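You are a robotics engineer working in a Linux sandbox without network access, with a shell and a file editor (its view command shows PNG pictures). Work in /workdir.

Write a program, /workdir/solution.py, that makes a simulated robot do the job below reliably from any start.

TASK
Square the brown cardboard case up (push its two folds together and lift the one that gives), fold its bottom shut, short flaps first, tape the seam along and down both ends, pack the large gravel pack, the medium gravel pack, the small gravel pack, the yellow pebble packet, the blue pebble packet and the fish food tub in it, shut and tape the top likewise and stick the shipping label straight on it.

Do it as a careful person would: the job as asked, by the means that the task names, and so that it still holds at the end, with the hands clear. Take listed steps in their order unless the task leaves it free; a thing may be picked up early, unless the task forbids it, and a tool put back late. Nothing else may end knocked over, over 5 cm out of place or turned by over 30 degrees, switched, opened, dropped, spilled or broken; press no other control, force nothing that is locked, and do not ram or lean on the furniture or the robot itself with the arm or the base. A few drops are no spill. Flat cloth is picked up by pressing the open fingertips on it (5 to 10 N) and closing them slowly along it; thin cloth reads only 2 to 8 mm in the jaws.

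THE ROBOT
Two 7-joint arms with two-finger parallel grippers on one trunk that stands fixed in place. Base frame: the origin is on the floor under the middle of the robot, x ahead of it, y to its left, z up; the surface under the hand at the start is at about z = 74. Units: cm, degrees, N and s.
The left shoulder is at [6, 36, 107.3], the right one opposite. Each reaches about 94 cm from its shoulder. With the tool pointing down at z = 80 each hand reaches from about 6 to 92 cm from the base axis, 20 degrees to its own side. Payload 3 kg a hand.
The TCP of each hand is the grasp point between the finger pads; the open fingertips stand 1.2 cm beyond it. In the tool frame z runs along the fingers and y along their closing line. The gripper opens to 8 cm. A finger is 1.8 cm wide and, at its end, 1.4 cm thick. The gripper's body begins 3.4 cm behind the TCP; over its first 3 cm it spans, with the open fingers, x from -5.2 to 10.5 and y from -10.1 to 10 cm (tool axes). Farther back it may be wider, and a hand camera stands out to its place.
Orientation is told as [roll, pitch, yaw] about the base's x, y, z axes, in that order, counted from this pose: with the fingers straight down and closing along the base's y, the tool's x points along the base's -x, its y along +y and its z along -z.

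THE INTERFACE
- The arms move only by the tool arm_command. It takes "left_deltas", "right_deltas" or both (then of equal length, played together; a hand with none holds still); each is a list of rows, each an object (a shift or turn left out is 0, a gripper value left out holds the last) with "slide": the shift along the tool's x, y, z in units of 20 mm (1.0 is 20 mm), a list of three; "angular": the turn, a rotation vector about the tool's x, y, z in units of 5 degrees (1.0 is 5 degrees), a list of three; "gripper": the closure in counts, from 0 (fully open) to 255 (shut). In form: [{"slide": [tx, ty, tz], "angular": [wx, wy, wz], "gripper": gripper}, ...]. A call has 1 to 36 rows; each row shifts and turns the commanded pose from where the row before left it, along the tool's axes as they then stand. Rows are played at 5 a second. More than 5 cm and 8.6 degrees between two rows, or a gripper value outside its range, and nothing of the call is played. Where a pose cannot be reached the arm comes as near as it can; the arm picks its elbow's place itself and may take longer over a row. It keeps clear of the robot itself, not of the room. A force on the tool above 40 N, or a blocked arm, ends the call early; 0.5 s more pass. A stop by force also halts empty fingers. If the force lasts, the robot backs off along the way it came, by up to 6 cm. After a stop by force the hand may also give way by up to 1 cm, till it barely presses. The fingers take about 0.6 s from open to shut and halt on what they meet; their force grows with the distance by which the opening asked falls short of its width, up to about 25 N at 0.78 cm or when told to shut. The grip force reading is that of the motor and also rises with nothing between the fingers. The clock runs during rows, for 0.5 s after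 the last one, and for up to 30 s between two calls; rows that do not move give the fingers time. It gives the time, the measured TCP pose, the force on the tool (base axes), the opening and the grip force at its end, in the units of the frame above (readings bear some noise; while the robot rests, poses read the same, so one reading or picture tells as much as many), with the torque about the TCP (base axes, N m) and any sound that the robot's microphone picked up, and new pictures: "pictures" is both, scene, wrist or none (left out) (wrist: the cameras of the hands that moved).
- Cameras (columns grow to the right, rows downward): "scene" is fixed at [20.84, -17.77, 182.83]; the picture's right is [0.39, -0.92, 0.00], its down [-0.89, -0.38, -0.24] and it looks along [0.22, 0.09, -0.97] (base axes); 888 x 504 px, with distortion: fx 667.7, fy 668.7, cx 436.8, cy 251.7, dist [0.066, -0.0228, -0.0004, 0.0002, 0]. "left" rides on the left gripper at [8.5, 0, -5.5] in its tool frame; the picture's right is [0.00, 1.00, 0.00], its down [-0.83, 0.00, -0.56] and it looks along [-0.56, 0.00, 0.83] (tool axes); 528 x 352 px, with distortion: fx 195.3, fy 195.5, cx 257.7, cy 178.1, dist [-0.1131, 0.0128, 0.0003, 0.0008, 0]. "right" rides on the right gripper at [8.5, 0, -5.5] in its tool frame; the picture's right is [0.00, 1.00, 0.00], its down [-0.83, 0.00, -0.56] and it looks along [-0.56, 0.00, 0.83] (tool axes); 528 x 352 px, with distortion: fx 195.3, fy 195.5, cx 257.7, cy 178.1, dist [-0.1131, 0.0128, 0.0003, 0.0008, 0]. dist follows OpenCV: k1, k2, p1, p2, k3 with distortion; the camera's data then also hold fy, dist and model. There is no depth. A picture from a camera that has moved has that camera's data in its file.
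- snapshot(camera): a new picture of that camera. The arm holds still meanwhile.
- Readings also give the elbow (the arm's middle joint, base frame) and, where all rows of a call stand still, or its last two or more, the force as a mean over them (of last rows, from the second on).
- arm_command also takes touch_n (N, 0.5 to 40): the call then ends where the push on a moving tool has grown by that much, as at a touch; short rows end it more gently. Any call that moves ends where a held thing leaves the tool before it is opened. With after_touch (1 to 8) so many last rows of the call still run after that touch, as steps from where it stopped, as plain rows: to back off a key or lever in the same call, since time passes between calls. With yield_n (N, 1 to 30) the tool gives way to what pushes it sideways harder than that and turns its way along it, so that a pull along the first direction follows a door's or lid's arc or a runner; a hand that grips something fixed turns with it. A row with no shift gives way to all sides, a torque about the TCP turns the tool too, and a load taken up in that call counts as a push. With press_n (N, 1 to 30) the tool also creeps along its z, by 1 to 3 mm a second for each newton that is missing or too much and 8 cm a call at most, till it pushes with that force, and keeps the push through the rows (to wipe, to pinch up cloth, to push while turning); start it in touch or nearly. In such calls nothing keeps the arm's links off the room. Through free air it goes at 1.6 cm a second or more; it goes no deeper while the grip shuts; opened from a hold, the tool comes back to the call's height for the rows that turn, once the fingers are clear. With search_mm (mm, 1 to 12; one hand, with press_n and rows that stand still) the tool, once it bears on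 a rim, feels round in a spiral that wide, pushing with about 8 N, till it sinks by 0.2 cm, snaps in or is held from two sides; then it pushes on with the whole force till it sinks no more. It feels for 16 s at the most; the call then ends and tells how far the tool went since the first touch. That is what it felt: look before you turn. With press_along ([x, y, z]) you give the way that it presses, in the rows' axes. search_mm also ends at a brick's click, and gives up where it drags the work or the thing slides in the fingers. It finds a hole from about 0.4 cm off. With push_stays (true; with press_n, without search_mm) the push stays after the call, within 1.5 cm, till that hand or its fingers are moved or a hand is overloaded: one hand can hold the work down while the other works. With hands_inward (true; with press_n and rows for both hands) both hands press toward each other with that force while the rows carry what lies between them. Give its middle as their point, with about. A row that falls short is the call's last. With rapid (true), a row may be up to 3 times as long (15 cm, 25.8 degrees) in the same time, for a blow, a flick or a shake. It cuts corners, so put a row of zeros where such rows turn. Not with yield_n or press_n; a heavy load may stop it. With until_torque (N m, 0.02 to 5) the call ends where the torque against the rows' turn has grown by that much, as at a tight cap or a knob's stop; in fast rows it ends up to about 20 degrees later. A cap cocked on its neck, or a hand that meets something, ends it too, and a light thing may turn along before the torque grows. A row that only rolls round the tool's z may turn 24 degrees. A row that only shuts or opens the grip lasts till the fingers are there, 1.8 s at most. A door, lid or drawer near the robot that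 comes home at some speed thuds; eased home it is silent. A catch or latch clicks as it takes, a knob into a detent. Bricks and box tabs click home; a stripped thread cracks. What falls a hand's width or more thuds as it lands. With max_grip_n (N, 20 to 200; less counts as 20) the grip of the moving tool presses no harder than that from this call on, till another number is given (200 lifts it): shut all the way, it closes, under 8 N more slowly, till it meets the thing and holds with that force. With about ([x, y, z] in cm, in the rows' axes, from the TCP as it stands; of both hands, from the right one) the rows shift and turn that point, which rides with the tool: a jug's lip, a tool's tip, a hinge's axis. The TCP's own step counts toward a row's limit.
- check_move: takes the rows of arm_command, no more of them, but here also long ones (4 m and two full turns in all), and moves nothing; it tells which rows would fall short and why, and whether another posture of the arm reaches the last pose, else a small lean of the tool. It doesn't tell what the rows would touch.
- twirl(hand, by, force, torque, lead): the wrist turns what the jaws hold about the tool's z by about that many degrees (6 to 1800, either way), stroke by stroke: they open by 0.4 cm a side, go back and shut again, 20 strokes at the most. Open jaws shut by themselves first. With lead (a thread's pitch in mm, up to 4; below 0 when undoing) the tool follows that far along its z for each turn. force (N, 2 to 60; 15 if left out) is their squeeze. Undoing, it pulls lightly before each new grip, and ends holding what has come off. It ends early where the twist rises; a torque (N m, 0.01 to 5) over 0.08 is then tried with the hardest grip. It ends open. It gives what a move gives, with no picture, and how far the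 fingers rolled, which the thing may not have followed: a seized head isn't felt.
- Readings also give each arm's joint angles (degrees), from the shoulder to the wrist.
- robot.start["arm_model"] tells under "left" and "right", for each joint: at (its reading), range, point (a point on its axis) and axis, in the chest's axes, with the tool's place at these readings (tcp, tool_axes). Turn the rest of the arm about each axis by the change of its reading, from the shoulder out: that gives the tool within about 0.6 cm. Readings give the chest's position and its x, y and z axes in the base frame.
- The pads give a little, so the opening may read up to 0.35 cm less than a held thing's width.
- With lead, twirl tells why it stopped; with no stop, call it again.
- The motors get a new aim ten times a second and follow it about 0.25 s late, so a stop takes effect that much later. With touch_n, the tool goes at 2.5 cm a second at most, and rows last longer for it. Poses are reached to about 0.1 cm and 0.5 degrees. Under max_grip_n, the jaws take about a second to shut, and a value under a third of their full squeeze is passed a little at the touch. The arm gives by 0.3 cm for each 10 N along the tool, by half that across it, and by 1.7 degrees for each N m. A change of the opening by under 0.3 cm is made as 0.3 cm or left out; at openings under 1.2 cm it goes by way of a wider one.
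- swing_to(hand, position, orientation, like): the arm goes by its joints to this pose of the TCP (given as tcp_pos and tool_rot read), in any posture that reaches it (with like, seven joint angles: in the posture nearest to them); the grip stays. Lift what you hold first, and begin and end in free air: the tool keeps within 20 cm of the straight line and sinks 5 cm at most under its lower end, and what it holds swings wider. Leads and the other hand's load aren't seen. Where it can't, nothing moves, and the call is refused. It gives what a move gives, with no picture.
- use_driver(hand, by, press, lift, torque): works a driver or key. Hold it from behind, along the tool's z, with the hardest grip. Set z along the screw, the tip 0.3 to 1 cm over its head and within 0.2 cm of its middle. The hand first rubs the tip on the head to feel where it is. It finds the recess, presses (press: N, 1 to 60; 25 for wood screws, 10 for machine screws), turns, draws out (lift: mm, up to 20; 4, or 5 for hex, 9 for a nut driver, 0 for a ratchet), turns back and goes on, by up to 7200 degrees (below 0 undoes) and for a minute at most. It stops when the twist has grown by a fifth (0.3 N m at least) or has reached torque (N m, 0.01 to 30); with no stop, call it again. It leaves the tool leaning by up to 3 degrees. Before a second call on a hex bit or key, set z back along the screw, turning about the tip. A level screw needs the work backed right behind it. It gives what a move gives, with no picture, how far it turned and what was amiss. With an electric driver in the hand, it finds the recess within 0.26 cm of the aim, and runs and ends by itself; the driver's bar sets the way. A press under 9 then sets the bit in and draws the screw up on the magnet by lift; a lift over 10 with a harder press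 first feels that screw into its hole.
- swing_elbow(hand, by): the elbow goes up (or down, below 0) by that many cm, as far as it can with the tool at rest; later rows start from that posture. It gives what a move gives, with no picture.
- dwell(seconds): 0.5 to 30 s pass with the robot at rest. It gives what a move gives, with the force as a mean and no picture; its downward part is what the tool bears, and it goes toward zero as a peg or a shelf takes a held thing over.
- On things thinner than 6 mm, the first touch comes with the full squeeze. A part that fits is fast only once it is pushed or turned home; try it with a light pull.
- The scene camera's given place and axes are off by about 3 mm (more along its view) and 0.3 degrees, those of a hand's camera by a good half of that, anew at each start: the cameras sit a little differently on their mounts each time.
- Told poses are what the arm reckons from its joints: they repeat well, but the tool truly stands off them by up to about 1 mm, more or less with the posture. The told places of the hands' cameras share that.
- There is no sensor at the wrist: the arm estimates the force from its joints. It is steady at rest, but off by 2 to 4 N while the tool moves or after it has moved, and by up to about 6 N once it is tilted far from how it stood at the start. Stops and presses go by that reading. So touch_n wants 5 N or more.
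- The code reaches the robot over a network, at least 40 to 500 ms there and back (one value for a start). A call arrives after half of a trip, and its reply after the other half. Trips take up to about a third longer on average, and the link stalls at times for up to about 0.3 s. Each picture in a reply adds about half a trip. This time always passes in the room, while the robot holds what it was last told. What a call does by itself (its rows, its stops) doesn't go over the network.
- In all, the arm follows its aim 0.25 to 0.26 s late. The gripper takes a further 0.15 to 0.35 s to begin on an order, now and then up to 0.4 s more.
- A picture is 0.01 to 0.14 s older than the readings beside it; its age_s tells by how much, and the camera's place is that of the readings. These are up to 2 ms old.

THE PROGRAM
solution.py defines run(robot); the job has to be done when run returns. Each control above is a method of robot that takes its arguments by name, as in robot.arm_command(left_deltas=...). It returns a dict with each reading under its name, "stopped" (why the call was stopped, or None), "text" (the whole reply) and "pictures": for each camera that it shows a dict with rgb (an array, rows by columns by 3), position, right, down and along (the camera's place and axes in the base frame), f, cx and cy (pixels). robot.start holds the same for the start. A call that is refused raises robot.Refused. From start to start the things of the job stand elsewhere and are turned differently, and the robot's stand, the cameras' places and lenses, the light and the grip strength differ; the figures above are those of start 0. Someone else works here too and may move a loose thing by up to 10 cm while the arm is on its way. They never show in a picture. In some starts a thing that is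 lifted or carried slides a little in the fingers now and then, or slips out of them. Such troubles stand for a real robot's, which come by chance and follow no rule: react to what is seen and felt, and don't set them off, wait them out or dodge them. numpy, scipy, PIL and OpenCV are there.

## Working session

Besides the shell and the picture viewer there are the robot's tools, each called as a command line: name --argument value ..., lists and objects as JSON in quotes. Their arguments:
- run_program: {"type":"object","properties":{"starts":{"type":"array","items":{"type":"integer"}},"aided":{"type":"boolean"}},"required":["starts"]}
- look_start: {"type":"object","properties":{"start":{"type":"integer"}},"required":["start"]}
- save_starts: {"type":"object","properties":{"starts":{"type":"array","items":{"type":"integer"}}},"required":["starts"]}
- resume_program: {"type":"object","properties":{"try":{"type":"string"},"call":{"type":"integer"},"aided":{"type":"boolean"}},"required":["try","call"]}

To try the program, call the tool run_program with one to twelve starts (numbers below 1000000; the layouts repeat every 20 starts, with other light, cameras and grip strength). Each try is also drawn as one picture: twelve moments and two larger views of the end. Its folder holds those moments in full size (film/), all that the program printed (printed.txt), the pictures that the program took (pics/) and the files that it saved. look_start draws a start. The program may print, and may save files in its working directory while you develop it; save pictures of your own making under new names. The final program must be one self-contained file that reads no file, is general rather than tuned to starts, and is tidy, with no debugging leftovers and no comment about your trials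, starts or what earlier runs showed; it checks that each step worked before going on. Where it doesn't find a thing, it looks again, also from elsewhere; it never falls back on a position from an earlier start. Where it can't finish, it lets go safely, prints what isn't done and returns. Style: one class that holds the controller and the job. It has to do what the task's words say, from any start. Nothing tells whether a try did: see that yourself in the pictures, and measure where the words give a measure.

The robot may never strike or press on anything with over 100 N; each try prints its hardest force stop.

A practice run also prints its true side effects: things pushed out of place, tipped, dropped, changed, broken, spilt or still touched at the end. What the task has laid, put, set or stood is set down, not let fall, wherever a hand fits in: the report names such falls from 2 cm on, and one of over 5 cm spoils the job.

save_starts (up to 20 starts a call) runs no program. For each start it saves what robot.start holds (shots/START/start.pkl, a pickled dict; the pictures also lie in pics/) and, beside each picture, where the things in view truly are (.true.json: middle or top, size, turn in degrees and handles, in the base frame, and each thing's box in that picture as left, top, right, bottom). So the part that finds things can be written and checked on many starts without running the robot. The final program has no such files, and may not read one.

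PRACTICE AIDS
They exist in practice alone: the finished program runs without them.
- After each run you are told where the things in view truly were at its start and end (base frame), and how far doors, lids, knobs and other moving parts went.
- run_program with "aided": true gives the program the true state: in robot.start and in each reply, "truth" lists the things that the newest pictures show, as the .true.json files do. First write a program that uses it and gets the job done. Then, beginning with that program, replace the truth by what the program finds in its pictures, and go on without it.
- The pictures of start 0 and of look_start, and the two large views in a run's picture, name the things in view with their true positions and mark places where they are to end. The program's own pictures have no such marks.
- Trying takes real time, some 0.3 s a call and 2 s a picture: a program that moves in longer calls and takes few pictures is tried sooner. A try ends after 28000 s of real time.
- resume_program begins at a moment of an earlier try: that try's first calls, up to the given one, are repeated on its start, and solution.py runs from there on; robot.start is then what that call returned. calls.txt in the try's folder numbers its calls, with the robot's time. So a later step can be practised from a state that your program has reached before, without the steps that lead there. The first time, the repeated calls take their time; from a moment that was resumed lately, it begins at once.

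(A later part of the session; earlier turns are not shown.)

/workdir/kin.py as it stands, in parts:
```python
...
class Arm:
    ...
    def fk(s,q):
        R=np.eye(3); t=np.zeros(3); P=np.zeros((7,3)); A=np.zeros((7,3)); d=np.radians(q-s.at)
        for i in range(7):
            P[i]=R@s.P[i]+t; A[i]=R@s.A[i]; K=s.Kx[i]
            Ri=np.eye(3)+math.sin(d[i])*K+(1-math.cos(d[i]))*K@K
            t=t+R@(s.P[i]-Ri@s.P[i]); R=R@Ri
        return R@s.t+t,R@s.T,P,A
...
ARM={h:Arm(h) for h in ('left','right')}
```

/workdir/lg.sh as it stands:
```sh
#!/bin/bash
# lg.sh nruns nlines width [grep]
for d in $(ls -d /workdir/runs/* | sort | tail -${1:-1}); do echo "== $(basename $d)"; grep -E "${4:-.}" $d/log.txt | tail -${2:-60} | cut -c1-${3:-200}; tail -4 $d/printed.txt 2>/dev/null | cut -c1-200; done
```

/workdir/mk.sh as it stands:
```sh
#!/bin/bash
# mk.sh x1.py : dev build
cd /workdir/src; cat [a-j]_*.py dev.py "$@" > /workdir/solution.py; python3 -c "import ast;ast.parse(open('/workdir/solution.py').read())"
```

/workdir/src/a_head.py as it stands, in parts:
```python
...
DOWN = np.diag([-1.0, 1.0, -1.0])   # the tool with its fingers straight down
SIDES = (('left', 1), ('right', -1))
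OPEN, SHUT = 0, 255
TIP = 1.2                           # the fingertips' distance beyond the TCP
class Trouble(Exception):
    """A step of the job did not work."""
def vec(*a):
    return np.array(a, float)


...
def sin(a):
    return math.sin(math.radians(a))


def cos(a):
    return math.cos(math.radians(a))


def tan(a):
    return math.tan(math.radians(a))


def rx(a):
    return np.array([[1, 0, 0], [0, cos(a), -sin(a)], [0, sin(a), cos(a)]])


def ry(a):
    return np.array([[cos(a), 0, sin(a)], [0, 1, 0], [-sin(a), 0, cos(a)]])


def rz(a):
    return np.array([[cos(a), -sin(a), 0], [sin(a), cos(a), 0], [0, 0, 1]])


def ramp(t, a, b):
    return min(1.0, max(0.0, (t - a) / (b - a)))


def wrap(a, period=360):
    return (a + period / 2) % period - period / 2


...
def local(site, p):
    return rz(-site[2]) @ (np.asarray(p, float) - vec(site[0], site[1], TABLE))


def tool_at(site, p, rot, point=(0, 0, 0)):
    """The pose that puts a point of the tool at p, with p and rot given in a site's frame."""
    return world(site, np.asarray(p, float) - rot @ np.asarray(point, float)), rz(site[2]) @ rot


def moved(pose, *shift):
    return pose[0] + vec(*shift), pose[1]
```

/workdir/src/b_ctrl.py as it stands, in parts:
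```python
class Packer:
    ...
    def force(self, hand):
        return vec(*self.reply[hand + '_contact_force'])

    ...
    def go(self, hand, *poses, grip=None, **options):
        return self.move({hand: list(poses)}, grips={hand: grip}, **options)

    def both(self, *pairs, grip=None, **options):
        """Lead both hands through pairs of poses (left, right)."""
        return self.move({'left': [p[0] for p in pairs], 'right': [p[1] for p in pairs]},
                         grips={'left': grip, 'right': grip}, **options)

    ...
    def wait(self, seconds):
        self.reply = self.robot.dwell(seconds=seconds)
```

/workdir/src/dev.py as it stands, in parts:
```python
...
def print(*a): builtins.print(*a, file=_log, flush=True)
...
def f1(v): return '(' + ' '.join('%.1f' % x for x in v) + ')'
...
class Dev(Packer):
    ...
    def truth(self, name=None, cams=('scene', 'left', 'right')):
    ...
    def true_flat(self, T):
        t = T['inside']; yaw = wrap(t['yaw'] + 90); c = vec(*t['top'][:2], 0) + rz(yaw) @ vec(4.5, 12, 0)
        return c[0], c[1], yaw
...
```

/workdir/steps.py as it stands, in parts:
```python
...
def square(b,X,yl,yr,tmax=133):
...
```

run_program --starts '[2,6]' --aided true

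```text
start 2: the program ran to its end; ended at 23 s after 16 calls; force stops 1, the hardest at 40 N; side effects: order box right is still touched; order box back is still touched; order box left is still touched; picture: runs/046_start2/film.png
truly, at the start (base frame, cm): brown cardboard case middle [45.2, -9.9, 74.1], turned -75.0 degrees; large gravel pack middle [57.7, 32.0, 76.3], turned 89.0 degrees; brown cardboard case inside top [40.9, -11.1, 82.3], turned -75.0 degrees; medium gravel pack middle [49.4, 31.9, 76.0], turned 92.0 degrees; small gravel pack middle [41.1, 31.7, 75.8], turned 95.0 degrees; yellow pebble packet middle [58.0, 21.3, 75.7], turned 93.0 degrees; blue pebble packet middle [49.7, 21.2, 75.7], turned 88.0 degrees; fish food tub middle [41.4, 21.0, 76.3], turned 91.0 degrees; shipping label middle [71.5, -45.0, 81.5], turned -90.0 degrees; order tray middle [49.5, 27.4, 74.6], turned 91.0 degrees; brown cardboard case back top flap middle [58.1, -23.0, 75.0], turned to 0.0 degrees (shut 90.0, open 0.0); brown cardboard case left top flap middle [52.5, -3.8, 74.8], turned to 0.0 degrees (shut 90.0, open 0.0); brown cardboard case right top flap middle [58.8, -27.0, 74.4], turned to -0.0 degrees (shut 90.0, open 0.0); brown cardboard case front top flap middle [53.9, -7.6, 74.1], turned to 0.0 degrees (shut 90.0, open 0.0); brown cardboard case left wall middle [44.1, -6.1, 74.8], turned to 2.0 degrees (shut 90.0, open 0.0); brown cardboard case back wall middle [49.4, -25.4, 75.0], turned to 178.0 degrees (shut 90.0, open 0.0)
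truly, at the end (base frame, cm): brown cardboard case middle [47.3, -17.3, 74.4], turned -75.0 degrees; large gravel pack middle [57.7, 32.0, 76.3], turned 89.0 degrees; yellow pebble packet middle [58.0, 21.3, 75.7], turned 93.0 degrees; fish food tub middle [41.4, 21.0, 76.3], turned 91.0 degrees; shipping label middle [71.5, -45.0, 81.5], turned -90.0 degrees; brown cardboard case right wall middle [51.5, -32.8, 81.3], turned to 61.8 degrees (shut 90.0, open 0.0); brown cardboard case left wall middle [45.1, -9.4, 81.9], turned to 61.8 degrees (shut 90.0, open 0.0); brown cardboard case back wall middle [49.4, -24.9, 88.7], turned to 118.2 degrees (shut 90.0, open 0.0); brown cardboard case right bottom flap middle [43.1, -35.1, 81.2], turned to -0.0 degrees (shut 90.0, open 0.0); brown cardboard case right top flap middle [59.9, -30.5, 81.3], turned to -0.0 degrees (shut 90.0, open 0.0); brown cardboard case left bottom flap middle [36.8, -11.7, 81.9], turned to -0.0 degrees (shut 90.0, open 0.0); brown cardboard case left top flap middle [53.5, -7.1, 81.9], turned to -0.0 degrees (shut 90.0, open 0.0); brown cardboard case back bottom flap middle [40.6, -27.2, 88.7], turned to 0.0 degrees (shut 90.0, open 0.0); brown cardboard case back top flap middle [58.1, -22.5, 88.7], turned to 0.0 degrees (shut 90.0, open 0.0); brown cardboard case front bottom flap middle [38.6, -19.7, 74.4], turned to 0.2 degrees (shut 90.0, open 0.0); brown cardboard case front top flap middle [56.0, -15.0, 74.4], turned to 0.1 degrees (shut 90.0, open 0.0)
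truly, parts that move: brown cardboard case back top flap turns from 90 (shut) to 0 (open) degrees: 0 at the start, 0 to 0 on the way, 0 at the end; brown cardboard case left top flap turns from 90 (shut) to 0 (open) degrees: 0 at the start, 0 to 0 on the way, -0 at the end; brown cardboard case right top flap turns from 90 (shut) to 0 (open) degrees: -0 at the start, -0 to -0 on the way, -0 at the end; brown cardboard case front top flap turns from 90 (shut) to 0 (open) degrees: 0 at the start, 0 to 0.1 on the way, 0.1 at the end; brown cardboard case left wall turns from 90 (shut) to 0 (open) degrees: 2 at the start, 2 to 61.9 on the way, 61.8 at the end; brown cardboard case back wall turns from 90 (shut) to 0 (open) degrees: 178 at the start, 118.1 to 178 on the way, 118.2 at the end; brown cardboard case right wall turns from 90 (shut) to 0 (open) degrees: 2 at the start, 2 to 61.9 on the way, 61.8 at the end; brown cardboard case right bottom flap turns from 90 (shut) to 0 (open) degrees: -0 at the start, -0 to -0 on the way, -0 at the end

start 6: the program ran to its end; ended at 29 s after 18 calls; force stops 0; side effects: order box right is still touched; order box left is still touched; picture: runs/046_start6/film.png
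truly, at the start (base frame, cm): brown cardboard case middle [64.0, -10.0, 74.1], turned -90.0 degrees; large gravel pack middle [63.3, 14.9, 76.3], turned 2.0 degrees; brown cardboard case inside top [59.5, -10.0, 82.3], turned -90.0 degrees; medium gravel pack middle [62.7, 23.2, 76.0], turned 5.0 degrees; small gravel pack middle [62.0, 31.4, 75.8], turned 8.0 degrees; yellow pebble packet middle [52.6, 14.1, 75.7], turned 6.0 degrees; blue pebble packet middle [52.0, 22.3, 75.7], turned 1.0 degrees; fish food tub middle [51.4, 30.6, 76.3], turned 4.0 degrees; shipping label middle [81.5, -45.0, 81.5], turned -90.0 degrees; brown cardboard case back bottom flap middle [55.0, -26.0, 75.0], turned to 0.0 degrees (shut 90.0, open 0.0); brown cardboard case back wall middle [64.0, -26.0, 75.0], turned to 178.0 degrees (shut 90.0, open 0.0); brown cardboard case front bottom flap middle [55.0, -10.0, 74.1], turned to 0.0 degrees (shut 90.0, open 0.0); order tray middle [58.2, 22.8, 74.6], turned 4.0 degrees; brown cardboard case back top flap middle [73.1, -26.0, 75.0], turned to 0.0 degrees (shut 90.0, open 0.0); brown cardboard case left bottom flap middle [55.3, -6.0, 74.8], turned to 0.0 degrees (shut 90.0, open 0.0); brown cardboard case left wall middle [64.0, -6.0, 74.8], turned to 2.0 degrees (shut 90.0, open 0.0)
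truly, at the end (base frame, cm): brown cardboard case middle [64.1, -10.2, 74.2], turned -90.0 degrees; large gravel pack middle [63.3, 14.9, 76.3], turned 2.0 degrees; brown cardboard case inside top [59.6, -10.2, 82.3], turned -90.0 degrees; medium gravel pack middle [62.7, 23.2, 76.0], turned 5.0 degrees; small gravel pack middle [62.0, 31.4, 75.8], turned 8.0 degrees; yellow pebble packet middle [52.6, 14.1, 75.7], turned 6.0 degrees; shipping label middle [81.5, -45.0, 81.5], turned -90.0 degrees; brown cardboard case back wall middle [64.1, -24.4, 81.9], turned to 152.6 degrees (shut 90.0, open 0.0); brown cardboard case left wall middle [64.1, -5.3, 78.2], turned to 27.4 degrees (shut 90.0, open 0.0); brown cardboard case right bottom flap middle [55.4, -29.4, 77.8], turned to -0.0 degrees (shut 90.0, open 0.0); brown cardboard case left top flap middle [72.8, -5.3, 78.2], turned to -0.0 degrees (shut 90.0, open 0.0); brown cardboard case left bottom flap middle [55.4, -5.2, 78.1], turned to -0.0 degrees (shut 90.0, open 0.0); brown cardboard case back bottom flap middle [55.0, -24.4, 81.8], turned to -0.0 degrees (shut 90.0, open 0.0); brown cardboard case back top flap middle [73.1, -24.4, 81.9], turned to -0.0 degrees (shut 90.0, open 0.0); brown cardboard case front top flap middle [73.1, -10.2, 74.2], turned to 0.0 degrees (shut 90.0, open 0.0); brown cardboard case front bottom flap middle [55.0, -10.2, 74.2], turned to 0.1 degrees (shut 90.0, open 0.0)
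truly, parts that move: brown cardboard case back bottom flap turns from 90 (shut) to 0 (open) degrees: 0 at the start, 0 to 0 on the way, -0 at the end; brown cardboard case back wall turns from 90 (shut) to 0 (open) degrees: 178 at the start, 152.6 to 178 on the way, 152.6 at the end; brown cardboard case front bottom flap turns from 90 (shut) to 0 (open) degrees: 0 at the start, 0 to 0.1 on the way, 0.1 at the end; brown cardboard case back top flap turns from 90 (shut) to 0 (open) degrees: 0 at the start, 0 to 0 on the way, -0 at the end; brown cardboard case left bottom flap turns from 90 (shut) to 0 (open) degrees: 0 at the start, 0 to 0 on the way, -0 at the end; brown cardboard case left wall turns from 90 (shut) to 0 (open) degrees: 2 at the start, 2 to 27.4 on the way, 27.4 at the end; brown cardboard case left top flap turns from 90 (shut) to 0 (open) degrees: 0 at the start, 0 to 0 on the way, -0 at the end; brown cardboard case front top flap turns from 90 (shut) to 0 (open) degrees: 0 at the start, 0 to 0 on the way, 0 at the end
```

```bash
cd /workdir; ./lg.sh 2 36 140
```

```text
== 046_start2
fold (42.1 1.7 15.0)
main:289 L(41.7 3.2 87.2) F(0 0 -1) R(51.8 -34.5 87.8) F(0 1 0) lW=2.0 case(45.2 -9.9 74.1) y-75 t0 
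main:290 L(41.7 3.2 75.4) F(-1 0 1) R(51.9 -34.5 76.1) F(0 0 0) lW=2.0 case(45.2 -9.9 74.1) y-75 t0 
main:291 R(51.3 -32.3 76.0) F(0 1 0) lW=2.0 case(45.0 -9.0 74.1) y-75 t0 touch
1.3601988049023888
main:295 L(41.7 3.3 75.3) F(-3 13 3) R(51.2 -32.4 76.2) F(3 -11 0) lW=2.0 case(45.1 -9.1 74.2) y-75 t0 
main:315 L(41.7 3.3 75.3) F(-4 15 6) R(51.3 -32.3 77.8) F(4 -13 -1) lW=2.0 case(45.1 -9.1 74.7) y-75 t3 
    (31 29 9 137 -18 16 -19) [0.09, 0.3, -0.11] (0.0 0.8 -74.8)
main:315 L(41.7 3.2 75.3) F(-6 17 6) R(51.3 -32.4 78.4) F(5 -13 0) lW=2.0 case(45.1 -9.2 74.8) y-75 t3 
    (31 29 9 136 -18 16 -19) [0.25, -0.3, -0.02] (0.0 0.9 -74.8)
main:315 L(41.7 3.2 75.3) F(-6 18 8) R(51.2 -32.3 78.9) F(3 -15 0) lW=2.0 case(45.1 -9.2 75.0) y-75 t4 
    (31 29 9 136 -18 16 -19) [0.09, 0.24, -0.14] (-0.1 1.0 -74.8)
main:315 L(41.8 3.0 75.3) F(-4 16 6) R(51.3 -32.3 79.5) F(3 -14 2) lW=14.5 case(45.2 -9.5 74.2) y-75 t0 
    (31 29 9 136 -17 17 -19) [0.04, 0.46, -0.09] (-0.1 0.9 -74.7)
main:315 L(41.9 2.8 75.3) F(-5 17 6) R(51.3 -32.3 80.3) F(4 -12 1) lW=17.6 case(45.2 -9.7 74.1) y-75 t0 
    (31 29 9 136 -17 17 -19) [0.2, -0.25, 0.0] (-0.2 0.8 -74.8)
main:315 L(41.9 2.6 75.2) F(-4 17 5) R(51.2 -32.3 81.1) F(3 -13 3) lW=20.2 case(45.3 -9.9 74.1) y-75 t0 
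    (31 30 9 135 -17 17 -19) [0.21, -0.14, -0.03] (-0.2 0.8 -74.8)
main:315 L(42.7 -0.4 75.2) F(-2 5 -1) R(51.4 -33.0 85.1) F(1 -4 1) lW=39.0 case(46.1 -13.0 74.2) y-75 t0 
    (32 32 10 131 -17 17 -18) [-0.01, -0.09, 0.09] (0.0 -0.8 -74.8)
main:315 L(43.8 -4.4 75.4) F(-2 6 -3) R(51.4 -32.9 88.7) F(1 -4 4) lW=60.9 case(47.2 -17.2 74.4) y-75 t1 
    (26 36 16 132 -15 0 -22) [0.07, -0.2, 0.07] (0.1 -16.1 -74.7)
main:315 L(43.8 -4.5 75.4) F(-2 2 -1) R(51.4 -32.9 88.9) F(1 -1 1) lW=61.9 case(47.3 -17.3 74.4) y-75 t1 TROUBLE stopped in row 2 (left hand
    q (25 37 17 132 -15 -1 -22) (-3 5 4 142 23 39 -34) []
ABORT stopped in row 2 (left hand): the force on the tool passed its limit at 40 N (the readings are from after the stop)
  truth abort t=22 lW=61.8 case(47.3 -17.3 74.4) y-75 t1
== 046_start6
fold (64.0 2.0 0.0)
main:289 L(63.9 3.6 87.2) F(0 0 0) R(64.1 -35.5 87.7) F(0 -1 0) lW=2.0 case(64.0 -10.0 74.1) y-90 t0 
main:290 L(64.0 3.5 75.3) F(-1 -1 1) R(64.0 -35.4 76.0) F(1 1 0) lW=2.0 case(64.0 -10.0 74.1) y-90 t0 
main:291 R(64.1 -33.1 76.0) F(2 -3 -1) lW=2.0 case(64.1 -9.0 74.1) y-90 t0 touch
1.3798673250353914
main:295 L(64.1 3.7 75.3) F(-1 9 3) R(64.0 -33.2 76.0) F(0 -10 0) lW=2.0 case(64.1 -9.1 74.2) y-90 t0 
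main:297 R(64.1 -33.2 78.7) F(1 -8 -1) lW=2.0 case(64.1 -9.1 75.0) y-90 t4 
main:299 L(64.1 3.6 75.2) F(-1 11 4) R(64.1 -33.2 78.8) F(1 -11 0) lW=2.0 case(64.1 -9.2 75.0) y-90 t4 
main:300 L(64.1 3.6 75.2) F(-1 11 4) R(64.1 -33.2 78.8) F(1 -11 0) lW=2.0 case(64.1 -9.2 75.0) y-90 t4 
main:299 L(64.1 3.5 75.2) F(-2 13 4) R(64.1 -33.2 78.8) F(1 -15 1) lW=2.0 case(64.1 -9.3 75.0) y-90 t4 
main:300 L(64.1 3.5 75.2) F(-1 13 3) R(64.1 -33.2 78.8) F(1 -15 1) lW=2.0 case(64.1 -9.3 75.0) y-90 t4 
main:299 L(64.2 3.5 75.2) F(-2 16 3) R(64.1 -33.3 78.8) F(1 -17 1) lW=2.0 case(64.2 -9.3 75.0) y-90 t4 
main:300 L(64.2 3.4 75.2) F(-2 16 4) R(64.1 -33.4 78.8) F(1 -17 1) lW=2.0 case(64.2 -9.3 75.0) y-90 t4 
main:299 L(64.2 3.3 75.3) F(-2 18 4) R(64.1 -33.2 78.9) F(1 -18 2) lW=12.3 case(64.2 -9.5 74.2) y-90 t0 
main:300 L(64.2 3.3 75.3) F(-1 18 4) R(64.1 -33.3 78.9) F(2 -18 2) lW=12.4 case(64.2 -9.5 74.1) y-90 t0 
  truth a t=26 lW=12.4 case(64.2 -9.5 74.1) y-90 t0
main:303 R(64.1 -33.0 80.9) F(1 -11 2) lW=19.9 case(64.2 -9.8 74.2) y-90 t0 
main:304 R(64.0 -32.7 82.8) F(2 -5 -1) lW=27.4 case(64.1 -10.2 74.2) y-90 t0 
```

```bash
cd /workdir; python3 - <<'E'
from kin import *
np.set_printoptions(precision=2,suppress=True)
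A=ARM['left']
for q in ([25,37,17,132,-15,-1,-22],[22,41,20,129,-16,-9,-23],[32,32,10,131,-17,17,-18]):
    p,R,P,Ax=A.fk(np.array(q,float)); print(p,P.round(0).tolist())
    J=np.vstack([np.cross(Ax,p-P).T/100,Ax.T]); print(np.linalg.svd(J)[1], np.linalg.norm(np.linalg.pinv(J.T)[:3],axis=0))
E
sed -n 12,15p runs/046_start2/calls.txt; ls runs/046_start2/film
```

```text
[43.3  -4.38 75.05] [[6.0, 36.0, 107.0], [6.0, 36.0, 107.0], [23.0, 28.0, 133.0], [28.0, 23.0, 128.0], [37.0, 8.0, 93.0], [37.0, 8.0, 93.0], [43.0, -2.0, 85.0]]
[1.99 1.89 0.89 0.32 0.22 0.18] [3.5  3.03 2.06 3.54 0.72 2.71 1.69]
[45.19 -7.26 75.88] [[6.0, 36.0, 107.0], [6.0, 36.0, 107.0], [25.0, 28.0, 131.0], [30.0, 23.0, 126.0], [37.0, 7.0, 91.0], [37.0, 7.0, 91.0], [44.0, -3.0, 85.0]]
[1.97 1.89 0.98 0.32 0.22 0.18] [3.68 2.97 2.05 3.61 1.3  2.71 1.28]
[43.   -0.41 75.23] [[6.0, 36.0, 107.0], [6.0, 36.0, 107.0], [20.0, 27.0, 134.0], [25.0, 22.0, 130.0], [38.0, 7.0, 96.0], [38.0, 7.0, 96.0], [43.0, -0.0, 85.0]]
[2.   1.89 0.81 0.35 0.22 0.22] [2.24 3.13 1.29 3.56 0.97 2.61 2.14]
12 20.7 s arm_command
13 21.8 s arm_command
14 22.1 s snapshot
15 22.5 s snapshot
00_0s.png
01_5s.png
02_5s.png
03_11s.png
04_11s.png
05_16s.png
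06_16s.png
07_22s.png
08_22s.png
09_22s.png
10_22s.png
11_23s.png
```

View /workdir/runs/046_start2/abort.png

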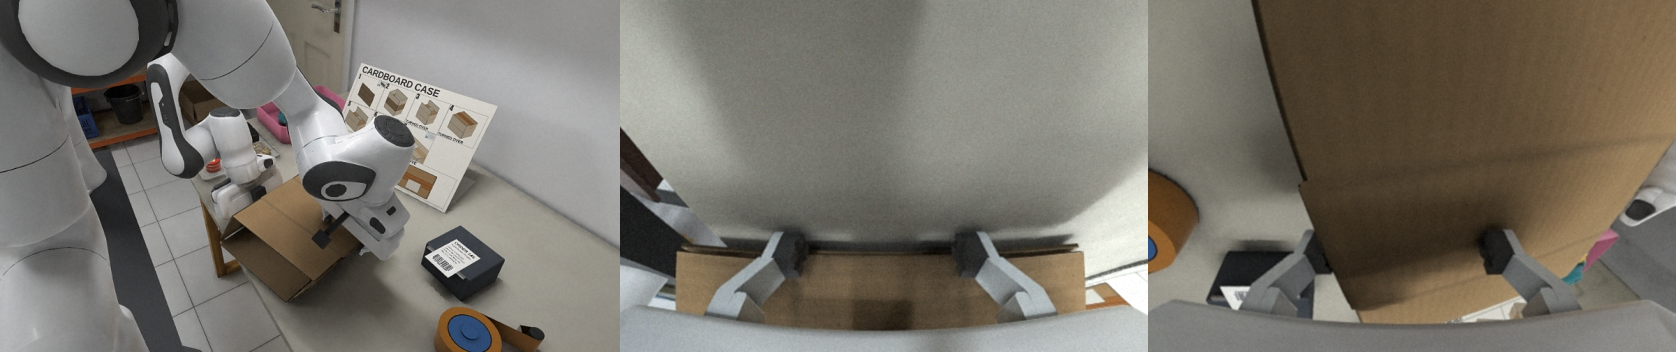

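```bash
cd /workdir/src
cat > d_square.py <<'E'
    # ---- squaring the case ----

    def drag_flat(self, fold, by):
        """Slide the flat case to its right with the left fingertips."""
        def tips(y, z):
            return tool_at(fold, (0, y, z + TIP), rz(-90) @ DOWN)

        self.go('left', tips(-12, 12), tips(-12, 2.2), grip=OPEN)
        if not self.go('left', tips(-12, -0.3), touch_n=6, step=0.3):
            raise Trouble('the flat case was not felt')
        z = local(fold, self.aim['left'][0])[2] - TIP - 0.25
        self.go('left', tips(-12, z), tips(-12 - by, z), step=0.6)
        self.go('left', tips(-12 - by, z + 1), tips(-12 - by, 12), step=2)

    def square_up(self, fold, slide, hold=16):
        """Push the folds together and lift the right one, while the left hand slides the case
        to the right. Then bend the walls past square, so that they spring back to square.
        fold is the site of the left fold's middle."""
        def vee(y, z, lean=8.0):
            return tool_at(fold, (0, y, z), rx(lean) @ DOWN, (0, -4, TIP))

        def stop(y, lean=0.0, z=0.2):
            return tool_at(fold, (0, y, z + 1.8 * sin(lean)), rx(-lean) @ rz(-90) @ DOWN, (-0.9, 0, TIP))

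        self.both((stop(0.7, z=12), vee(-41.2, 12)), grip=OPEN)
        self.both((stop(0.7, z=5), vee(-41.2, 5)))
        if self.both((stop(0.7), vee(-41.2, 0.32)), step=0.5, touch_n=12):
            raise Trouble('the fingers did not get down beside the folds')
        if not self.go('right', vee(-36.5, 0.32), touch_n=8, step=0.3):
            raise Trouble('the folds of the case were not felt')
        left = 0.1
        right = local(fold, self.aim['right'][0] + self.aim['right'][1] @ vec(0, -4, TIP))[1] + 0.4
        self.both((stop(left), vee(right, 0.32)), (stop(left), vee(right, 3)), step=0.4)
        for _ in range(12):
            if np.linalg.norm(self.force('left')[:2] - self.force('right')[:2]) / 2 > 26:
                break
            left, right = left - 0.2, right + 0.1
            self.both((stop(left), vee(right, 3)), step=0.1)
        preload = right - (left - 24 - 16 * cos(11))

        def foot(t):
            return left - slide * min(1.0, (cos(11) - cos(t)) / (cos(11) - cos(80)))

        def follower(t):
            return stop(foot(t), 30 * ramp(t, 38, 78), 0.2 + 0.25 * ramp(t, 25, 45))

        def lifter(t, press=0.0):
            lean = 8 + 7 * ramp(t, 15, 40)
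            depth = 0.55 + (8 * sin(lean) - 0.8) * ramp(t, 10, 40)
            y = foot(t) - 24 - 16 * cos(t) + preload * (1 - ramp(t, 11, 40)) - 0.15 * ramp(t, 60, 80)
            y += depth * (tan(lean) * ramp(t, 11, 20) if t < 90 - lean else cos(t) / sin(t))
            return vee(y, 0.3 + 16 * sin(t) - depth - press, lean)

        for angles in ((14, 17, 20), (25, 30, 35, 40), (45, 50, 55, 60), (65, 70, 75, 80)):
            self.both(*[(follower(t), lifter(t)) for t in angles], step=0.5)
        self.go('right', lifter(82, 0.75), step=0.3)
        self.go('left', stop(foot(80) + 2, 30, 1), stop(foot(80) + 4, 10, 10), stop(foot(80) + 18, 0, 24), step=2)
        for angles in ((86, 90), (95, 100), (105, 110, 115, 120), (125, 129, 133)):
            self.go('right', *[lifter(t, 0.75 - 0.7 * ramp(t, 92, 112)) for t in angles], step=0.7)
        self.wait(hold)
        self.go('right', *[lifter(t, -0.4) for t in (125, 120, 115, 110, 105, 100, 95, 90, 85)], step=0.7)
        self.go('right', moved(self.aim['right'], 0, -1, 1.5), moved(self.aim['right'], 0, -3, 8), step=1.5)

    # ---- turning the case over ----

    def roll(self, start, low, goal, high, spot, slant=55):
        """Pinch the case between both hands by its end walls and give it a quarter turn about
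        its length, top away from the robot. low and high are the heights of the walls' middle
        before and after, and spot is where the fingers bear, (x, z) from that middle."""
        def hands(site, height, turned, gap):
            middle = vec(0, 0, height) + ry(turned) @ vec(spot[0], 0, spot[1])
            return [tool_at(site, middle + vec(0, s * (HALF_LENGTH + gap), 0),
                            ry(turned - 45) @ rx(-s * slant) @ DOWN, (0, -1.3 * s, TIP)) for _, s in SIDES]

        self.both(hands(start, low + 14, 0, 5), hands(start, low + 2, 0, 2.5), hands(start, low, 0, 1.2), grip=SHUT)
        if not self.both(hands(start, low, 0, -1.5), touch_n=6, step=0.2):
            raise Trouble('the ends of the case were not felt')
        ends = [local(start, self.aim[hand][0] - pose[0])[1] - local(start, vec(0, 0, 0))[1]
                for (hand, _), pose in zip(SIDES, hands(start, low, 0, 0))]
        gap = (ends[0] - ends[1]) / 2 - 0.6
        self.both(hands(start, low, 0, gap), step=0.2)
        aloft = 16.8
        self.both(hands(start, low + 2, 0, gap), hands(start, aloft, 0, gap), hands(goal, aloft, 0, gap), step=1.5, turn=4)
        self.both(*[hands(goal, aloft, a, gap) for a in range(6, 91, 6)])
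        self.both(hands(goal, high + 0.7, 90, gap), step=1.5)
        self.both(hands(goal, high - 0.2, 90, gap), step=0.3)
        self.both(hands(goal, high, 90, 0.7), step=0.3)
        self.both(hands(goal, high + 2, 90, 2), hands(goal, high + 16, 90, 6), step=3)

E
cat > f_flaps.py <<'E'
    # ---- folding the flaps ----

    def fold_short_flaps(self, site, top, most=145, hold=20):
        """Bend both short flaps far into the case, so that they spring back to about level."""
        def hands(angle, reach, away=0.0):
            return [tool_at(site, (0, s * (12 - reach * sin(angle) + 0.15 * cos(angle) + away),
                                   top - 0.45 + reach * cos(angle) + 0.15 * sin(angle)),
                            rx(-s * 15) @ DOWN, (0, -s * (5.4 - 1.4 * ramp(angle, 80, 100)), TIP))
                    for _, s in SIDES]

        self.both(hands(0, 14, 3), hands(0, 5.5, 2.5), grip=OPEN)
        for angles in (range(0, 61, 10), (70, 80, 90), (100, 110, 120, 130), (138, most)):
            self.both(*[hands(a, 5.5 - 2 * ramp(a, 20, 90)) for a in angles], step=0.7)
        self.wait(hold)
        self.both(*[hands(a, 3.5) for a in (130, 110, 90, 70)], step=0.7)
        self.both([moved(self.aim[hand], 0, 3 * s, 12) for hand, s in SIDES], step=2)

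    def fold_long_flaps(self, site, top, hold=20):
        """Lay both long flaps down, the near one with the left hand and the far one with the right."""
        def hands(angle, reach, away=0.0):
            lean = 10 + 25 * ramp(angle, 0, 60)
            return [tool_at(site, (-s * (8.15 - reach * sin(angle) + 0.15 * cos(angle) + away), 2.5 * s,
                                   top - 0.15 + reach * cos(angle) + 0.15 * sin(angle)),
                            ry(-s * lean) @ rz(90 - 90 * s) @ DOWN, (1.8 * ramp(angle, 50, 60) - 0.9, 0, TIP))
                    for _, s in SIDES]

        self.both(hands(0, 16, 3), hands(0, 6, 2), grip=OPEN)
        for angles in ((0, 10, 20), (30, 40, 50, 60), (70, 80, 85, 90, 93)):
            self.both(*[hands(a, 6 - 1.5 * ramp(a, 20, 90)) for a in angles], step=0.7)
        self.wait(hold)
        self.both(*[hands(a, 4.5) for a in (75, 60, 45, 30)], step=0.7)
        self.both([moved(self.aim[hand], -2.5 * s, 0, 8) for hand, s in SIDES], step=2)

E
sed -i 's/^TIP = 1.2 .*/&\nHALF_LENGTH, HALF_WIDTH = 12.3, 8.3  # the made-up case, outside/' a_head.py
cat > x2.py <<'E'
def main(b):
    T = b.T(); fold = b.true_flat(T); edge = T['label']['centre'][0] - 37.7; print('fold', f1(fold), edge)
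    b.verbose = False
    if fold[2] < -10:
        b.verbose = True; b.drag_flat(fold, 3); fold = b.true_flat(b.truth(None, ('left',))); print('fold', f1(fold))
    b.verbose = True
    b.square_up(fold, 12)
    b.verbose = False
    T = b.truth('s1', ('scene', 'right')); t = T['inside']; yaw = wrap(t['yaw'] + 90)
    c = vec(*t['top'][:2], 0) + rz(yaw) @ vec(4.5, 0, 0)
    site = (min(52.8, max(46, edge + 19)), -29, 0)
    b.roll((c[0], c[1], yaw), 8.3, site, 13, (0, 4))
    b.show = ('inside',)
    T = b.truth('s2', ('scene', 'right')); t = T['inside']; site = (*t['top'][:2], wrap(t['yaw'] + 90))
    b.verbose = True
    b.fold_short_flaps(site, 18.15)
    b.truth('s3')
E
cd ..; ./mk.sh x2.py
```

```text
(no output)
```

run_program --starts '[2,6,12,15]' --aided true

```text
start 2: the program ran to its end; ended at 33 s after 19 calls; force stops 1, the hardest at 40 N; side effects: order box right is still touched; order box back is still touched; order box left is still touched; order box left bottom is still touched; picture: runs/047_start2/film.png
truly, at the start (base frame, cm): brown cardboard case middle [45.2, -9.9, 74.1], turned -75.0 degrees; large gravel pack middle [57.7, 32.0, 76.3], turned 89.0 degrees; brown cardboard case inside top [40.9, -11.1, 82.3], turned -75.0 degrees; medium gravel pack middle [49.4, 31.9, 76.0], turned 92.0 degrees; small gravel pack middle [41.1, 31.7, 75.8], turned 95.0 degrees; yellow pebble packet middle [58.0, 21.3, 75.7], turned 93.0 degrees; blue pebble packet middle [49.7, 21.2, 75.7], turned 88.0 degrees; fish food tub middle [41.4, 21.0, 76.3], turned 91.0 degrees; shipping label middle [71.5, -45.0, 81.5], turned -90.0 degrees; order tray middle [49.5, 27.4, 74.6], turned 91.0 degrees; brown cardboard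 case back top flap middle [58.1, -23.0, 75.0], turned to 0.0 degrees (shut 90.0, open 0.0); brown cardboard case left top flap middle [52.5, -3.8, 74.8], turned to 0.0 degrees (shut 90.0, open 0.0); brown cardboard case right top flap middle [58.8, -27.0, 74.4], turned to -0.0 degrees (shut 90.0, open 0.0); brown cardboard case front top flap middle [53.9, -7.6, 74.1], turned to 0.0 degrees (shut 90.0, open 0.0); brown cardboard case left wall middle [44.1, -6.1, 74.8], turned to 2.0 degrees (shut 90.0, open 0.0); brown cardboard case back wall middle [49.4, -25.4, 75.0], turned to 178.0 degrees (shut 90.0, open 0.0)
truly, at the end (base frame, cm): brown cardboard case middle [48.4, -21.4, 74.2], turned -75.0 degrees; large gravel pack middle [57.7, 32.0, 76.3], turned 89.0 degrees; yellow pebble packet middle [58.0, 21.3, 75.7], turned 93.0 degrees; fish food tub middle [41.4, 21.0, 76.3], turned 91.0 degrees; shipping label middle [71.5, -45.0, 81.5], turned -90.0 degrees; brown cardboard case left wall middle [45.7, -11.4, 82.1], turned to 76.7 degrees (shut 90.0, open 0.0); brown cardboard case back wall middle [49.4, -24.9, 90.1], turned to 103.3 degrees (shut 90.0, open 0.0); brown cardboard case right wall middle [52.1, -34.8, 82.1], turned to 76.7 degrees (shut 90.0, open 0.0); brown cardboard case left bottom flap middle [37.3, -13.7, 82.1], turned to -0.0 degrees (shut 90.0, open 0.0); brown cardboard case left top flap middle [54.1, -9.1, 82.1], turned to -0.0 degrees (shut 90.0, open 0.0); brown cardboard case right bottom flap middle [43.7, -37.1, 82.1], turned to -0.0 degrees (shut 90.0, open 0.0); brown cardboard case right top flap middle [60.5, -32.6, 82.1], turned to -0.0 degrees (shut 90.0, open 0.0); brown cardboard case back bottom flap middle [40.7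, -27.2, 90.1], turned to 0.0 degrees (shut 90.0, open 0.0); brown cardboard case back top flap middle [58.1, -22.5, 90.1], turned to 0.0 degrees (shut 90.0, open 0.0); brown cardboard case front bottom flap middle [39.7, -23.7, 74.2], turned to 0.3 degrees (shut 90.0, open 0.0); brown cardboard case front top flap middle [57.2, -19.0, 74.2], turned to 0.0 degrees (shut 90.0, open 0.0)
truly, parts that move: brown cardboard case back top flap turns from 90 (shut) to 0 (open) degrees: 0 at the start, 0 to 0 on the way, 0 at the end; brown cardboard case left top flap turns from 90 (shut) to 0 (open) degrees: 0 at the start, 0 to 0 on the way, -0 at the end; brown cardboard case right top flap turns from 90 (shut) to 0 (open) degrees: -0 at the start, -0 to -0 on the way, -0 at the end; brown cardboard case front top flap turns from 90 (shut) to 0 (open) degrees: 0 at the start, 0 to 0 on the way, 0 at the end; brown cardboard case left wall turns from 90 (shut) to 0 (open) degrees: 2 at the start, 2 to 81.3 on the way, 76.7 at the end; brown cardboard case back wall turns from 90 (shut) to 0 (open) degrees: 178 at the start, 98.7 to 178 on the way, 103.3 at the end; brown cardboard case right wall turns from 90 (shut) to 0 (open) degrees: 2 at the start, 2 to 81.3 on the way, 76.7 at the end; brown cardboard case right bottom flap turns from 90 (shut) to 0 (open) degrees: -0 at the start, -0 to -0 on the way, -0 at the end

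start 6: the program ran to its end; ended at 20 s after 15 calls; force stops 0; side effects: order box is still touched; order box right is still touched; order box left is still touched; picture: runs/047_start6/film.png
truly, at the start (base frame, cm): brown cardboard case middle [64.0, -10.0, 74.1], turned -90.0 degrees; large gravel pack middle [63.3, 14.9, 76.3], turned 2.0 degrees; brown cardboard case inside top [59.5, -10.0, 82.3], turned -90.0 degrees; medium gravel pack middle [62.7, 23.2, 76.0], turned 5.0 degrees; small gravel pack middle [62.0, 31.4, 75.8], turned 8.0 degrees; yellow pebble packet middle [52.6, 14.1, 75.7], turned 6.0 degrees; blue pebble packet middle [52.0, 22.3, 75.7], turned 1.0 degrees; fish food tub middle [51.4, 30.6, 76.3], turned 4.0 degrees; shipping label middle [81.5, -45.0, 81.5], turned -90.0 degrees; brown cardboard case back bottom flap middle [55.0, -26.0, 75.0], turned to 0.0 degrees (shut 90.0, open 0.0); brown cardboard case back wall middle [64.0, -26.0, 75.0], turned to 178.0 degrees (shut 90.0, open 0.0); brown cardboard case front bottom flap middle [55.0, -10.0, 74.1], turned to 0.0 degrees (shut 90.0, open 0.0); order tray middle [58.2, 22.8, 74.6], turned 4.0 degrees; brown cardboard case back top flap middle [73.1, -26.0, 75.0], turned to 0.0 degrees (shut 90.0, open 0.0); brown cardboard case left bottom flap middle [55.3, -6.0, 74.8], turned to 0.0 degrees (shut 90.0, open 0.0); brown cardboard case left wall middle [64.0, -6.0, 74.8], turned to 2.0 degrees (shut 90.0, open 0.0)
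truly, at the end (base frame, cm): brown cardboard case middle [64.2, -9.6, 74.1], turned -90.0 degrees; large gravel pack middle [63.3, 14.9, 76.3], turned 2.0 degrees; brown cardboard case inside top [59.8, -9.5, 82.3], turned -90.0 degrees; medium gravel pack middle [62.7, 23.2, 76.0], turned 5.0 degrees; small gravel pack middle [62.0, 31.4, 75.8], turned 8.0 degrees; yellow pebble packet middle [52.6, 14.1, 75.7], turned 6.0 degrees; shipping label middle [81.5, -45.0, 81.5], turned -90.0 degrees; brown cardboard case back wall middle [64.1, -25.1, 78.2], turned to 166.8 degrees (shut 90.0, open 0.0); brown cardboard case left wall middle [64.3, -5.3, 76.3], turned to 13.3 degrees (shut 90.0, open 0.0); brown cardboard case right bottom flap middle [55.4, -29.3, 76.0], turned to -0.0 degrees (shut 90.0, open 0.0); brown cardboard case back top flap middle [73.2, -25.2, 78.2], turned to -0.0 degrees (shut 90.0, open 0.0); brown cardboard case back bottom flap middle [55.1, -25.1, 78.2], turned to -0.0 degrees (shut 90.0, open 0.0); brown cardboard case left top flap middle [73.0, -5.4, 76.3], turned to -0.0 degrees (shut 90.0, open 0.0); brown cardboard case left bottom flap middle [55.6, -5.2, 76.3], turned to -0.0 degrees (shut 90.0, open 0.0); brown cardboard case front top flap middle [73.3, -9.6, 74.2], turned to 0.0 degrees (shut 90.0, open 0.0); brown cardboard case front bottom flap middle [55.2, -9.5, 74.2], turned to 0.0 degrees (shut 90.0, open 0.0)
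truly, parts that move: brown cardboard case back bottom flap turns from 90 (shut) to 0 (open) degrees: 0 at the start, 0 to 0 on the way, -0 at the end; brown cardboard case back wall turns from 90 (shut) to 0 (open) degrees: 178 at the start, 166.8 to 178 on the way, 166.8 at the end; brown cardboard case front bottom flap turns from 90 (shut) to 0 (open) degrees: 0 at the start, 0 to 0 on the way, 0 at the end; brown cardboard case back top flap turns from 90 (shut) to 0 (open) degrees: 0 at the start, 0 to 0 on the way, -0 at the end; brown cardboard case left bottom flap turns from 90 (shut) to 0 (open) degrees: 0 at the start, 0 to 0 on the way, -0 at the end; brown cardboard case left wall turns from 90 (shut) to 0 (open) degrees: 2 at the start, 2 to 13.3 on the way, 13.3 at the end; brown cardboard case left top flap turns from 90 (shut) to 0 (open) degrees: 0 at the start, 0 to 0 on the way, -0 at the end; brown cardboard case front top flap turns from 90 (shut) to 0 (open) degrees: 0 at the start, 0 to 0 on the way, 0 at the end

start 12: the program ran to its end; ended at 86 s after 34 calls; force stops 0; side effects: none; picture: runs/047_start12/film.png
truly, at the start (base frame, cm): brown cardboard case middle [41.2, -6.6, 74.1], turned -101.0 degrees; large gravel pack middle [31.0, 15.0, 76.3], turned -92.0 degrees; brown cardboard case inside top [36.8, -5.7, 82.3], turned -101.0 degrees; medium gravel pack middle [39.3, 14.9, 76.0], turned -89.0 degrees; small gravel pack middle [47.6, 14.9, 75.8], turned -86.0 degrees; yellow pebble packet middle [31.1, 25.7, 75.7], turned -88.0 degrees; blue pebble packet middle [39.4, 25.6, 75.7], turned -93.0 degrees; fish food tub middle [47.7, 25.6, 76.3], turned -90.0 degrees; shipping label middle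 [63.4, -44.9, 81.5], turned -89.0 degrees; brown cardboard case back top flap middle [46.9, -24.0, 75.0], turned to 0.0 degrees (shut 90.0, open 0.0); brown cardboard case right top flap middle [45.8, -27.9, 74.4], turned to -0.0 degrees (shut 90.0, open 0.0); brown cardboard case front top flap middle [50.1, -8.3, 74.1], turned to 0.0 degrees (shut 90.0, open 0.0); brown cardboard case back wall middle [38.1, -22.2, 75.0], turned to 178.0 degrees (shut 90.0, open 0.0); teal t-shirt middle [71.1, 32.9, 77.4], its own corners (two of the hem, then the upper outer ends) [[72.3, 29.7, 75.2], [72.9, 32.3, 74.5], [79.7, 38.8, 74.5], [61.2, 30.2, 74.6]], the middle of its top edge [69.4, 37.3, 74.6], 21% lying open; brown cardboard case left top flap middle [50.5, -4.3, 74.8], turned to 0.0 degrees (shut 90.0, open 0.0); brown cardboard case right wall middle [37.3, -26.2, 74.4], turned to 2.0 degrees (shut 90.0, open 0.0)
truly, at the end (base frame, cm): brown cardboard case middle [38.6, -21.7, 74.1], turned -102.0 degrees; large gravel pack middle [31.0, 15.0, 76.3], turned -92.0 degrees; medium gravel pack middle [39.3, 14.9, 76.0], turned -89.0 degrees; small gravel pack middle [47.6, 14.9, 75.8], turned -86.0 degrees; yellow pebble packet middle [31.1, 25.7, 75.7], turned -88.0 degrees; blue pebble packet middle [39.4, 25.6, 75.7], turned -93.0 degrees; fish food tub middle [47.7, 25.6, 76.3], turned -90.0 degrees; shipping label middle [63.4, -44.9, 81.5], turned -89.0 degrees; brown cardboard case right wall middle [36.1, -33.5, 82.3], turned to 90.1 degrees (shut 90.0, open 0.0); brown cardboard case back wall middle [38.6, -21.6, 90.5], turned to 89.9 degrees (shut 90.0, open 0.0); brown cardboard case right top flap middle [44.6, -35.3, 82.3], turned to -0.0 degrees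 (shut 90.0, open 0.0); brown cardboard case right bottom flap middle [27.5, -31.7, 82.3], turned to -0.0 degrees (shut 90.0, open 0.0); brown cardboard case left wall middle [41.1, -9.7, 82.3], turned to 90.1 degrees (shut 90.0, open 0.0); brown cardboard case back top flap middle [47.4, -23.5, 90.5], turned to 0.0 degrees (shut 90.0, open 0.0); brown cardboard case back bottom flap middle [29.7, -19.7, 90.5], turned to 0.1 degrees (shut 90.0, open 0.0); brown cardboard case left top flap middle [49.6, -11.5, 82.3], turned to 0.0 degrees (shut 90.0, open 0.0)
truly, parts that move: brown cardboard case back top flap turns from 90 (shut) to 0 (open) degrees: 0 at the start, 0 to 0 on the way, 0 at the end; brown cardboard case right top flap turns from 90 (shut) to 0 (open) degrees: -0 at the start, -0 to -0 on the way, -0 at the end; brown cardboard case front top flap turns from 90 (shut) to 0 (open) degrees: 0 at the start, 0 to 0 on the way, 0 at the end; brown cardboard case back wall turns from 90 (shut) to 0 (open) degrees: 178 at the start, 46.3 to 178 on the way, 89.9 at the end; brown cardboard case left top flap turns from 90 (shut) to 0 (open) degrees: 0 at the start, 0 to 0 on the way, 0 at the end; brown cardboard case right wall turns from 90 (shut) to 0 (open) degrees: 2 at the start, 2 to 133.7 on the way, 90.1 at the end; brown cardboard case left wall turns from 90 (shut) to 0 (open) degrees: 2 at the start, 2 to 90.1 on the way, 90.1 at the end; brown cardboard case front bottom flap turns from 90 (shut) to 0 (open) degrees: 0 at the start, 0 to 0.2 on the way, 0.2 at the end

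start 15: the program ran to its end; ended at 124 s after 47 calls; force stops 0; side effects: none; picture: runs/047_start15/film.png
truly, at the start (base frame, cm): brown cardboard case middle [38.9, -24.4, 74.1], turned -92.0 degrees; large gravel pack middle [32.7, 2.0, 76.3], turned -92.0 degrees; brown cardboard case inside top [34.5, -24.3, 82.3], turned -92.0 degrees; medium gravel pack middle [41.0, 2.0, 76.0], turned -89.0 degrees; small gravel pack middle [49.3, 2.0, 75.8], turned -86.0 degrees; yellow pebble packet middle [32.7, 12.7, 75.7], turned -88.0 degrees; blue pebble packet middle [41.0, 12.7, 75.7], turned -93.0 degrees; fish food tub middle [49.3, 12.7, 76.3], turned -90.0 degrees; shipping label middle [61.5, -55.0, 81.5], turned -90.0 degrees; brown cardboard case back wall middle [38.4, -40.4, 75.0], turned to 178.0 degrees (shut 90.0, open 0.0); brown cardboard case left wall middle [39.1, -20.4, 74.8], turned to 2.0 degrees (shut 90.0, open 0.0); brown cardboard case front top flap middle [48.0, -24.7, 74.1], turned to 0.0 degrees (shut 90.0, open 0.0); brown cardboard case back top flap middle [47.4, -40.7, 75.0], turned to 0.0 degrees (shut 90.0, open 0.0); brown cardboard case left top flap middle [47.7, -20.7, 74.8], turned to 0.0 degrees (shut 90.0, open 0.0); teal t-shirt middle [71.1, 22.9, 77.4], its own corners (two of the hem, then the upper outer ends) [[72.3, 19.7, 75.2], [73.0, 22.3, 74.5], [79.8, 28.8, 74.5], [61.2, 20.2, 74.6]], the middle of its top edge [69.5, 27.3, 74.6], 21% lying open; brown cardboard case front bottom flap middle [29.9, -24.1, 74.1], turned to 0.0 degrees (shut 90.0, open 0.0)
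truly, at the end (base frame, cm): brown cardboard case middle [37.5, -26.4, 87.0], turned -88.0 degrees; large gravel pack middle [32.7, 2.0, 76.3], turned -92.0 degrees; brown cardboard case inside top [45.6, -26.1, 91.5], turned -88.0 degrees; medium gravel pack middle [41.0, 2.0, 76.0], turned -89.0 degrees; small gravel pack middle [49.3, 2.0, 75.8], turned -86.0 degrees; yellow pebble packet middle [32.7, 12.7, 75.7], turned -88.0 degrees; blue pebble packet middle [41.0, 12.7, 75.7], turned -93.0 degrees; fish food tub middle [49.3, 12.7, 76.3], turned -90.0 degrees; shipping label middle [61.5, -55.0, 81.5], turned -90.0 degrees; brown cardboard case left bottom flap middle [45.3, -18.2, 92.6], turned to 76.9 degrees (shut 90.0, open 0.0); brown cardboard case right bottom flap middle [46.0, -34.5, 91.8], turned to 88.5 degrees (shut 90.0, open 0.0); brown cardboard case right wall middle [46.0, -38.5, 87.0], turned to 88.3 degrees (shut 90.0, open 0.0); brown cardboard case left wall middle [45.3, -14.2, 87.0], turned to 88.3 degrees (shut 90.0, open 0.0); brown cardboard case front bottom flap middle [37.5, -26.4, 96.1], turned to 0.2 degrees (shut 90.0, open 0.0); brown cardboard case back bottom flap middle [53.8, -26.4, 96.1], turned to 0.0 degrees (shut 90.0, open 0.0); brown cardboard case back wall middle [53.8, -26.4, 87.0], turned to 91.7 degrees (shut 90.0, open 0.0)
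truly, parts that move: brown cardboard case back wall turns from 90 (shut) to 0 (open) degrees: 178 at the start, 46.2 to 178 on the way, 91.7 at the end; brown cardboard case left wall turns from 90 (shut) to 0 (open) degrees: 2 at the start, 2 to 133.8 on the way, 88.3 at the end; brown cardboard case front top flap turns from 90 (shut) to 0 (open) degrees: 0 at the start, 0 to 0.2 on the way, 0.1 at the end; brown cardboard case back top flap turns from 90 (shut) to 0 (open) degrees: 0 at the start, 0 to 0 on the way, 0 at the end; brown cardboard case left top flap turns from 90 (shut) to 0 (open) degrees: 0 at the start, 0 to 0 on the way, -0 at the end; brown cardboard case front bottom flap turns from 90 (shut) to 0 (open) degrees: 0 at the start, 0 to 0.2 on the way, 0.2 at the end; brown cardboard case left bottom flap turns from 90 (shut) to 0 (open) degrees: 0 at the start, 0 to 127.1 on the way, 76.9 at the end; brown cardboard case back bottom flap turns from 90 (shut) to 0 (open) degrees: 0 at the start, 0 to 0 on the way, 0 at the end
```

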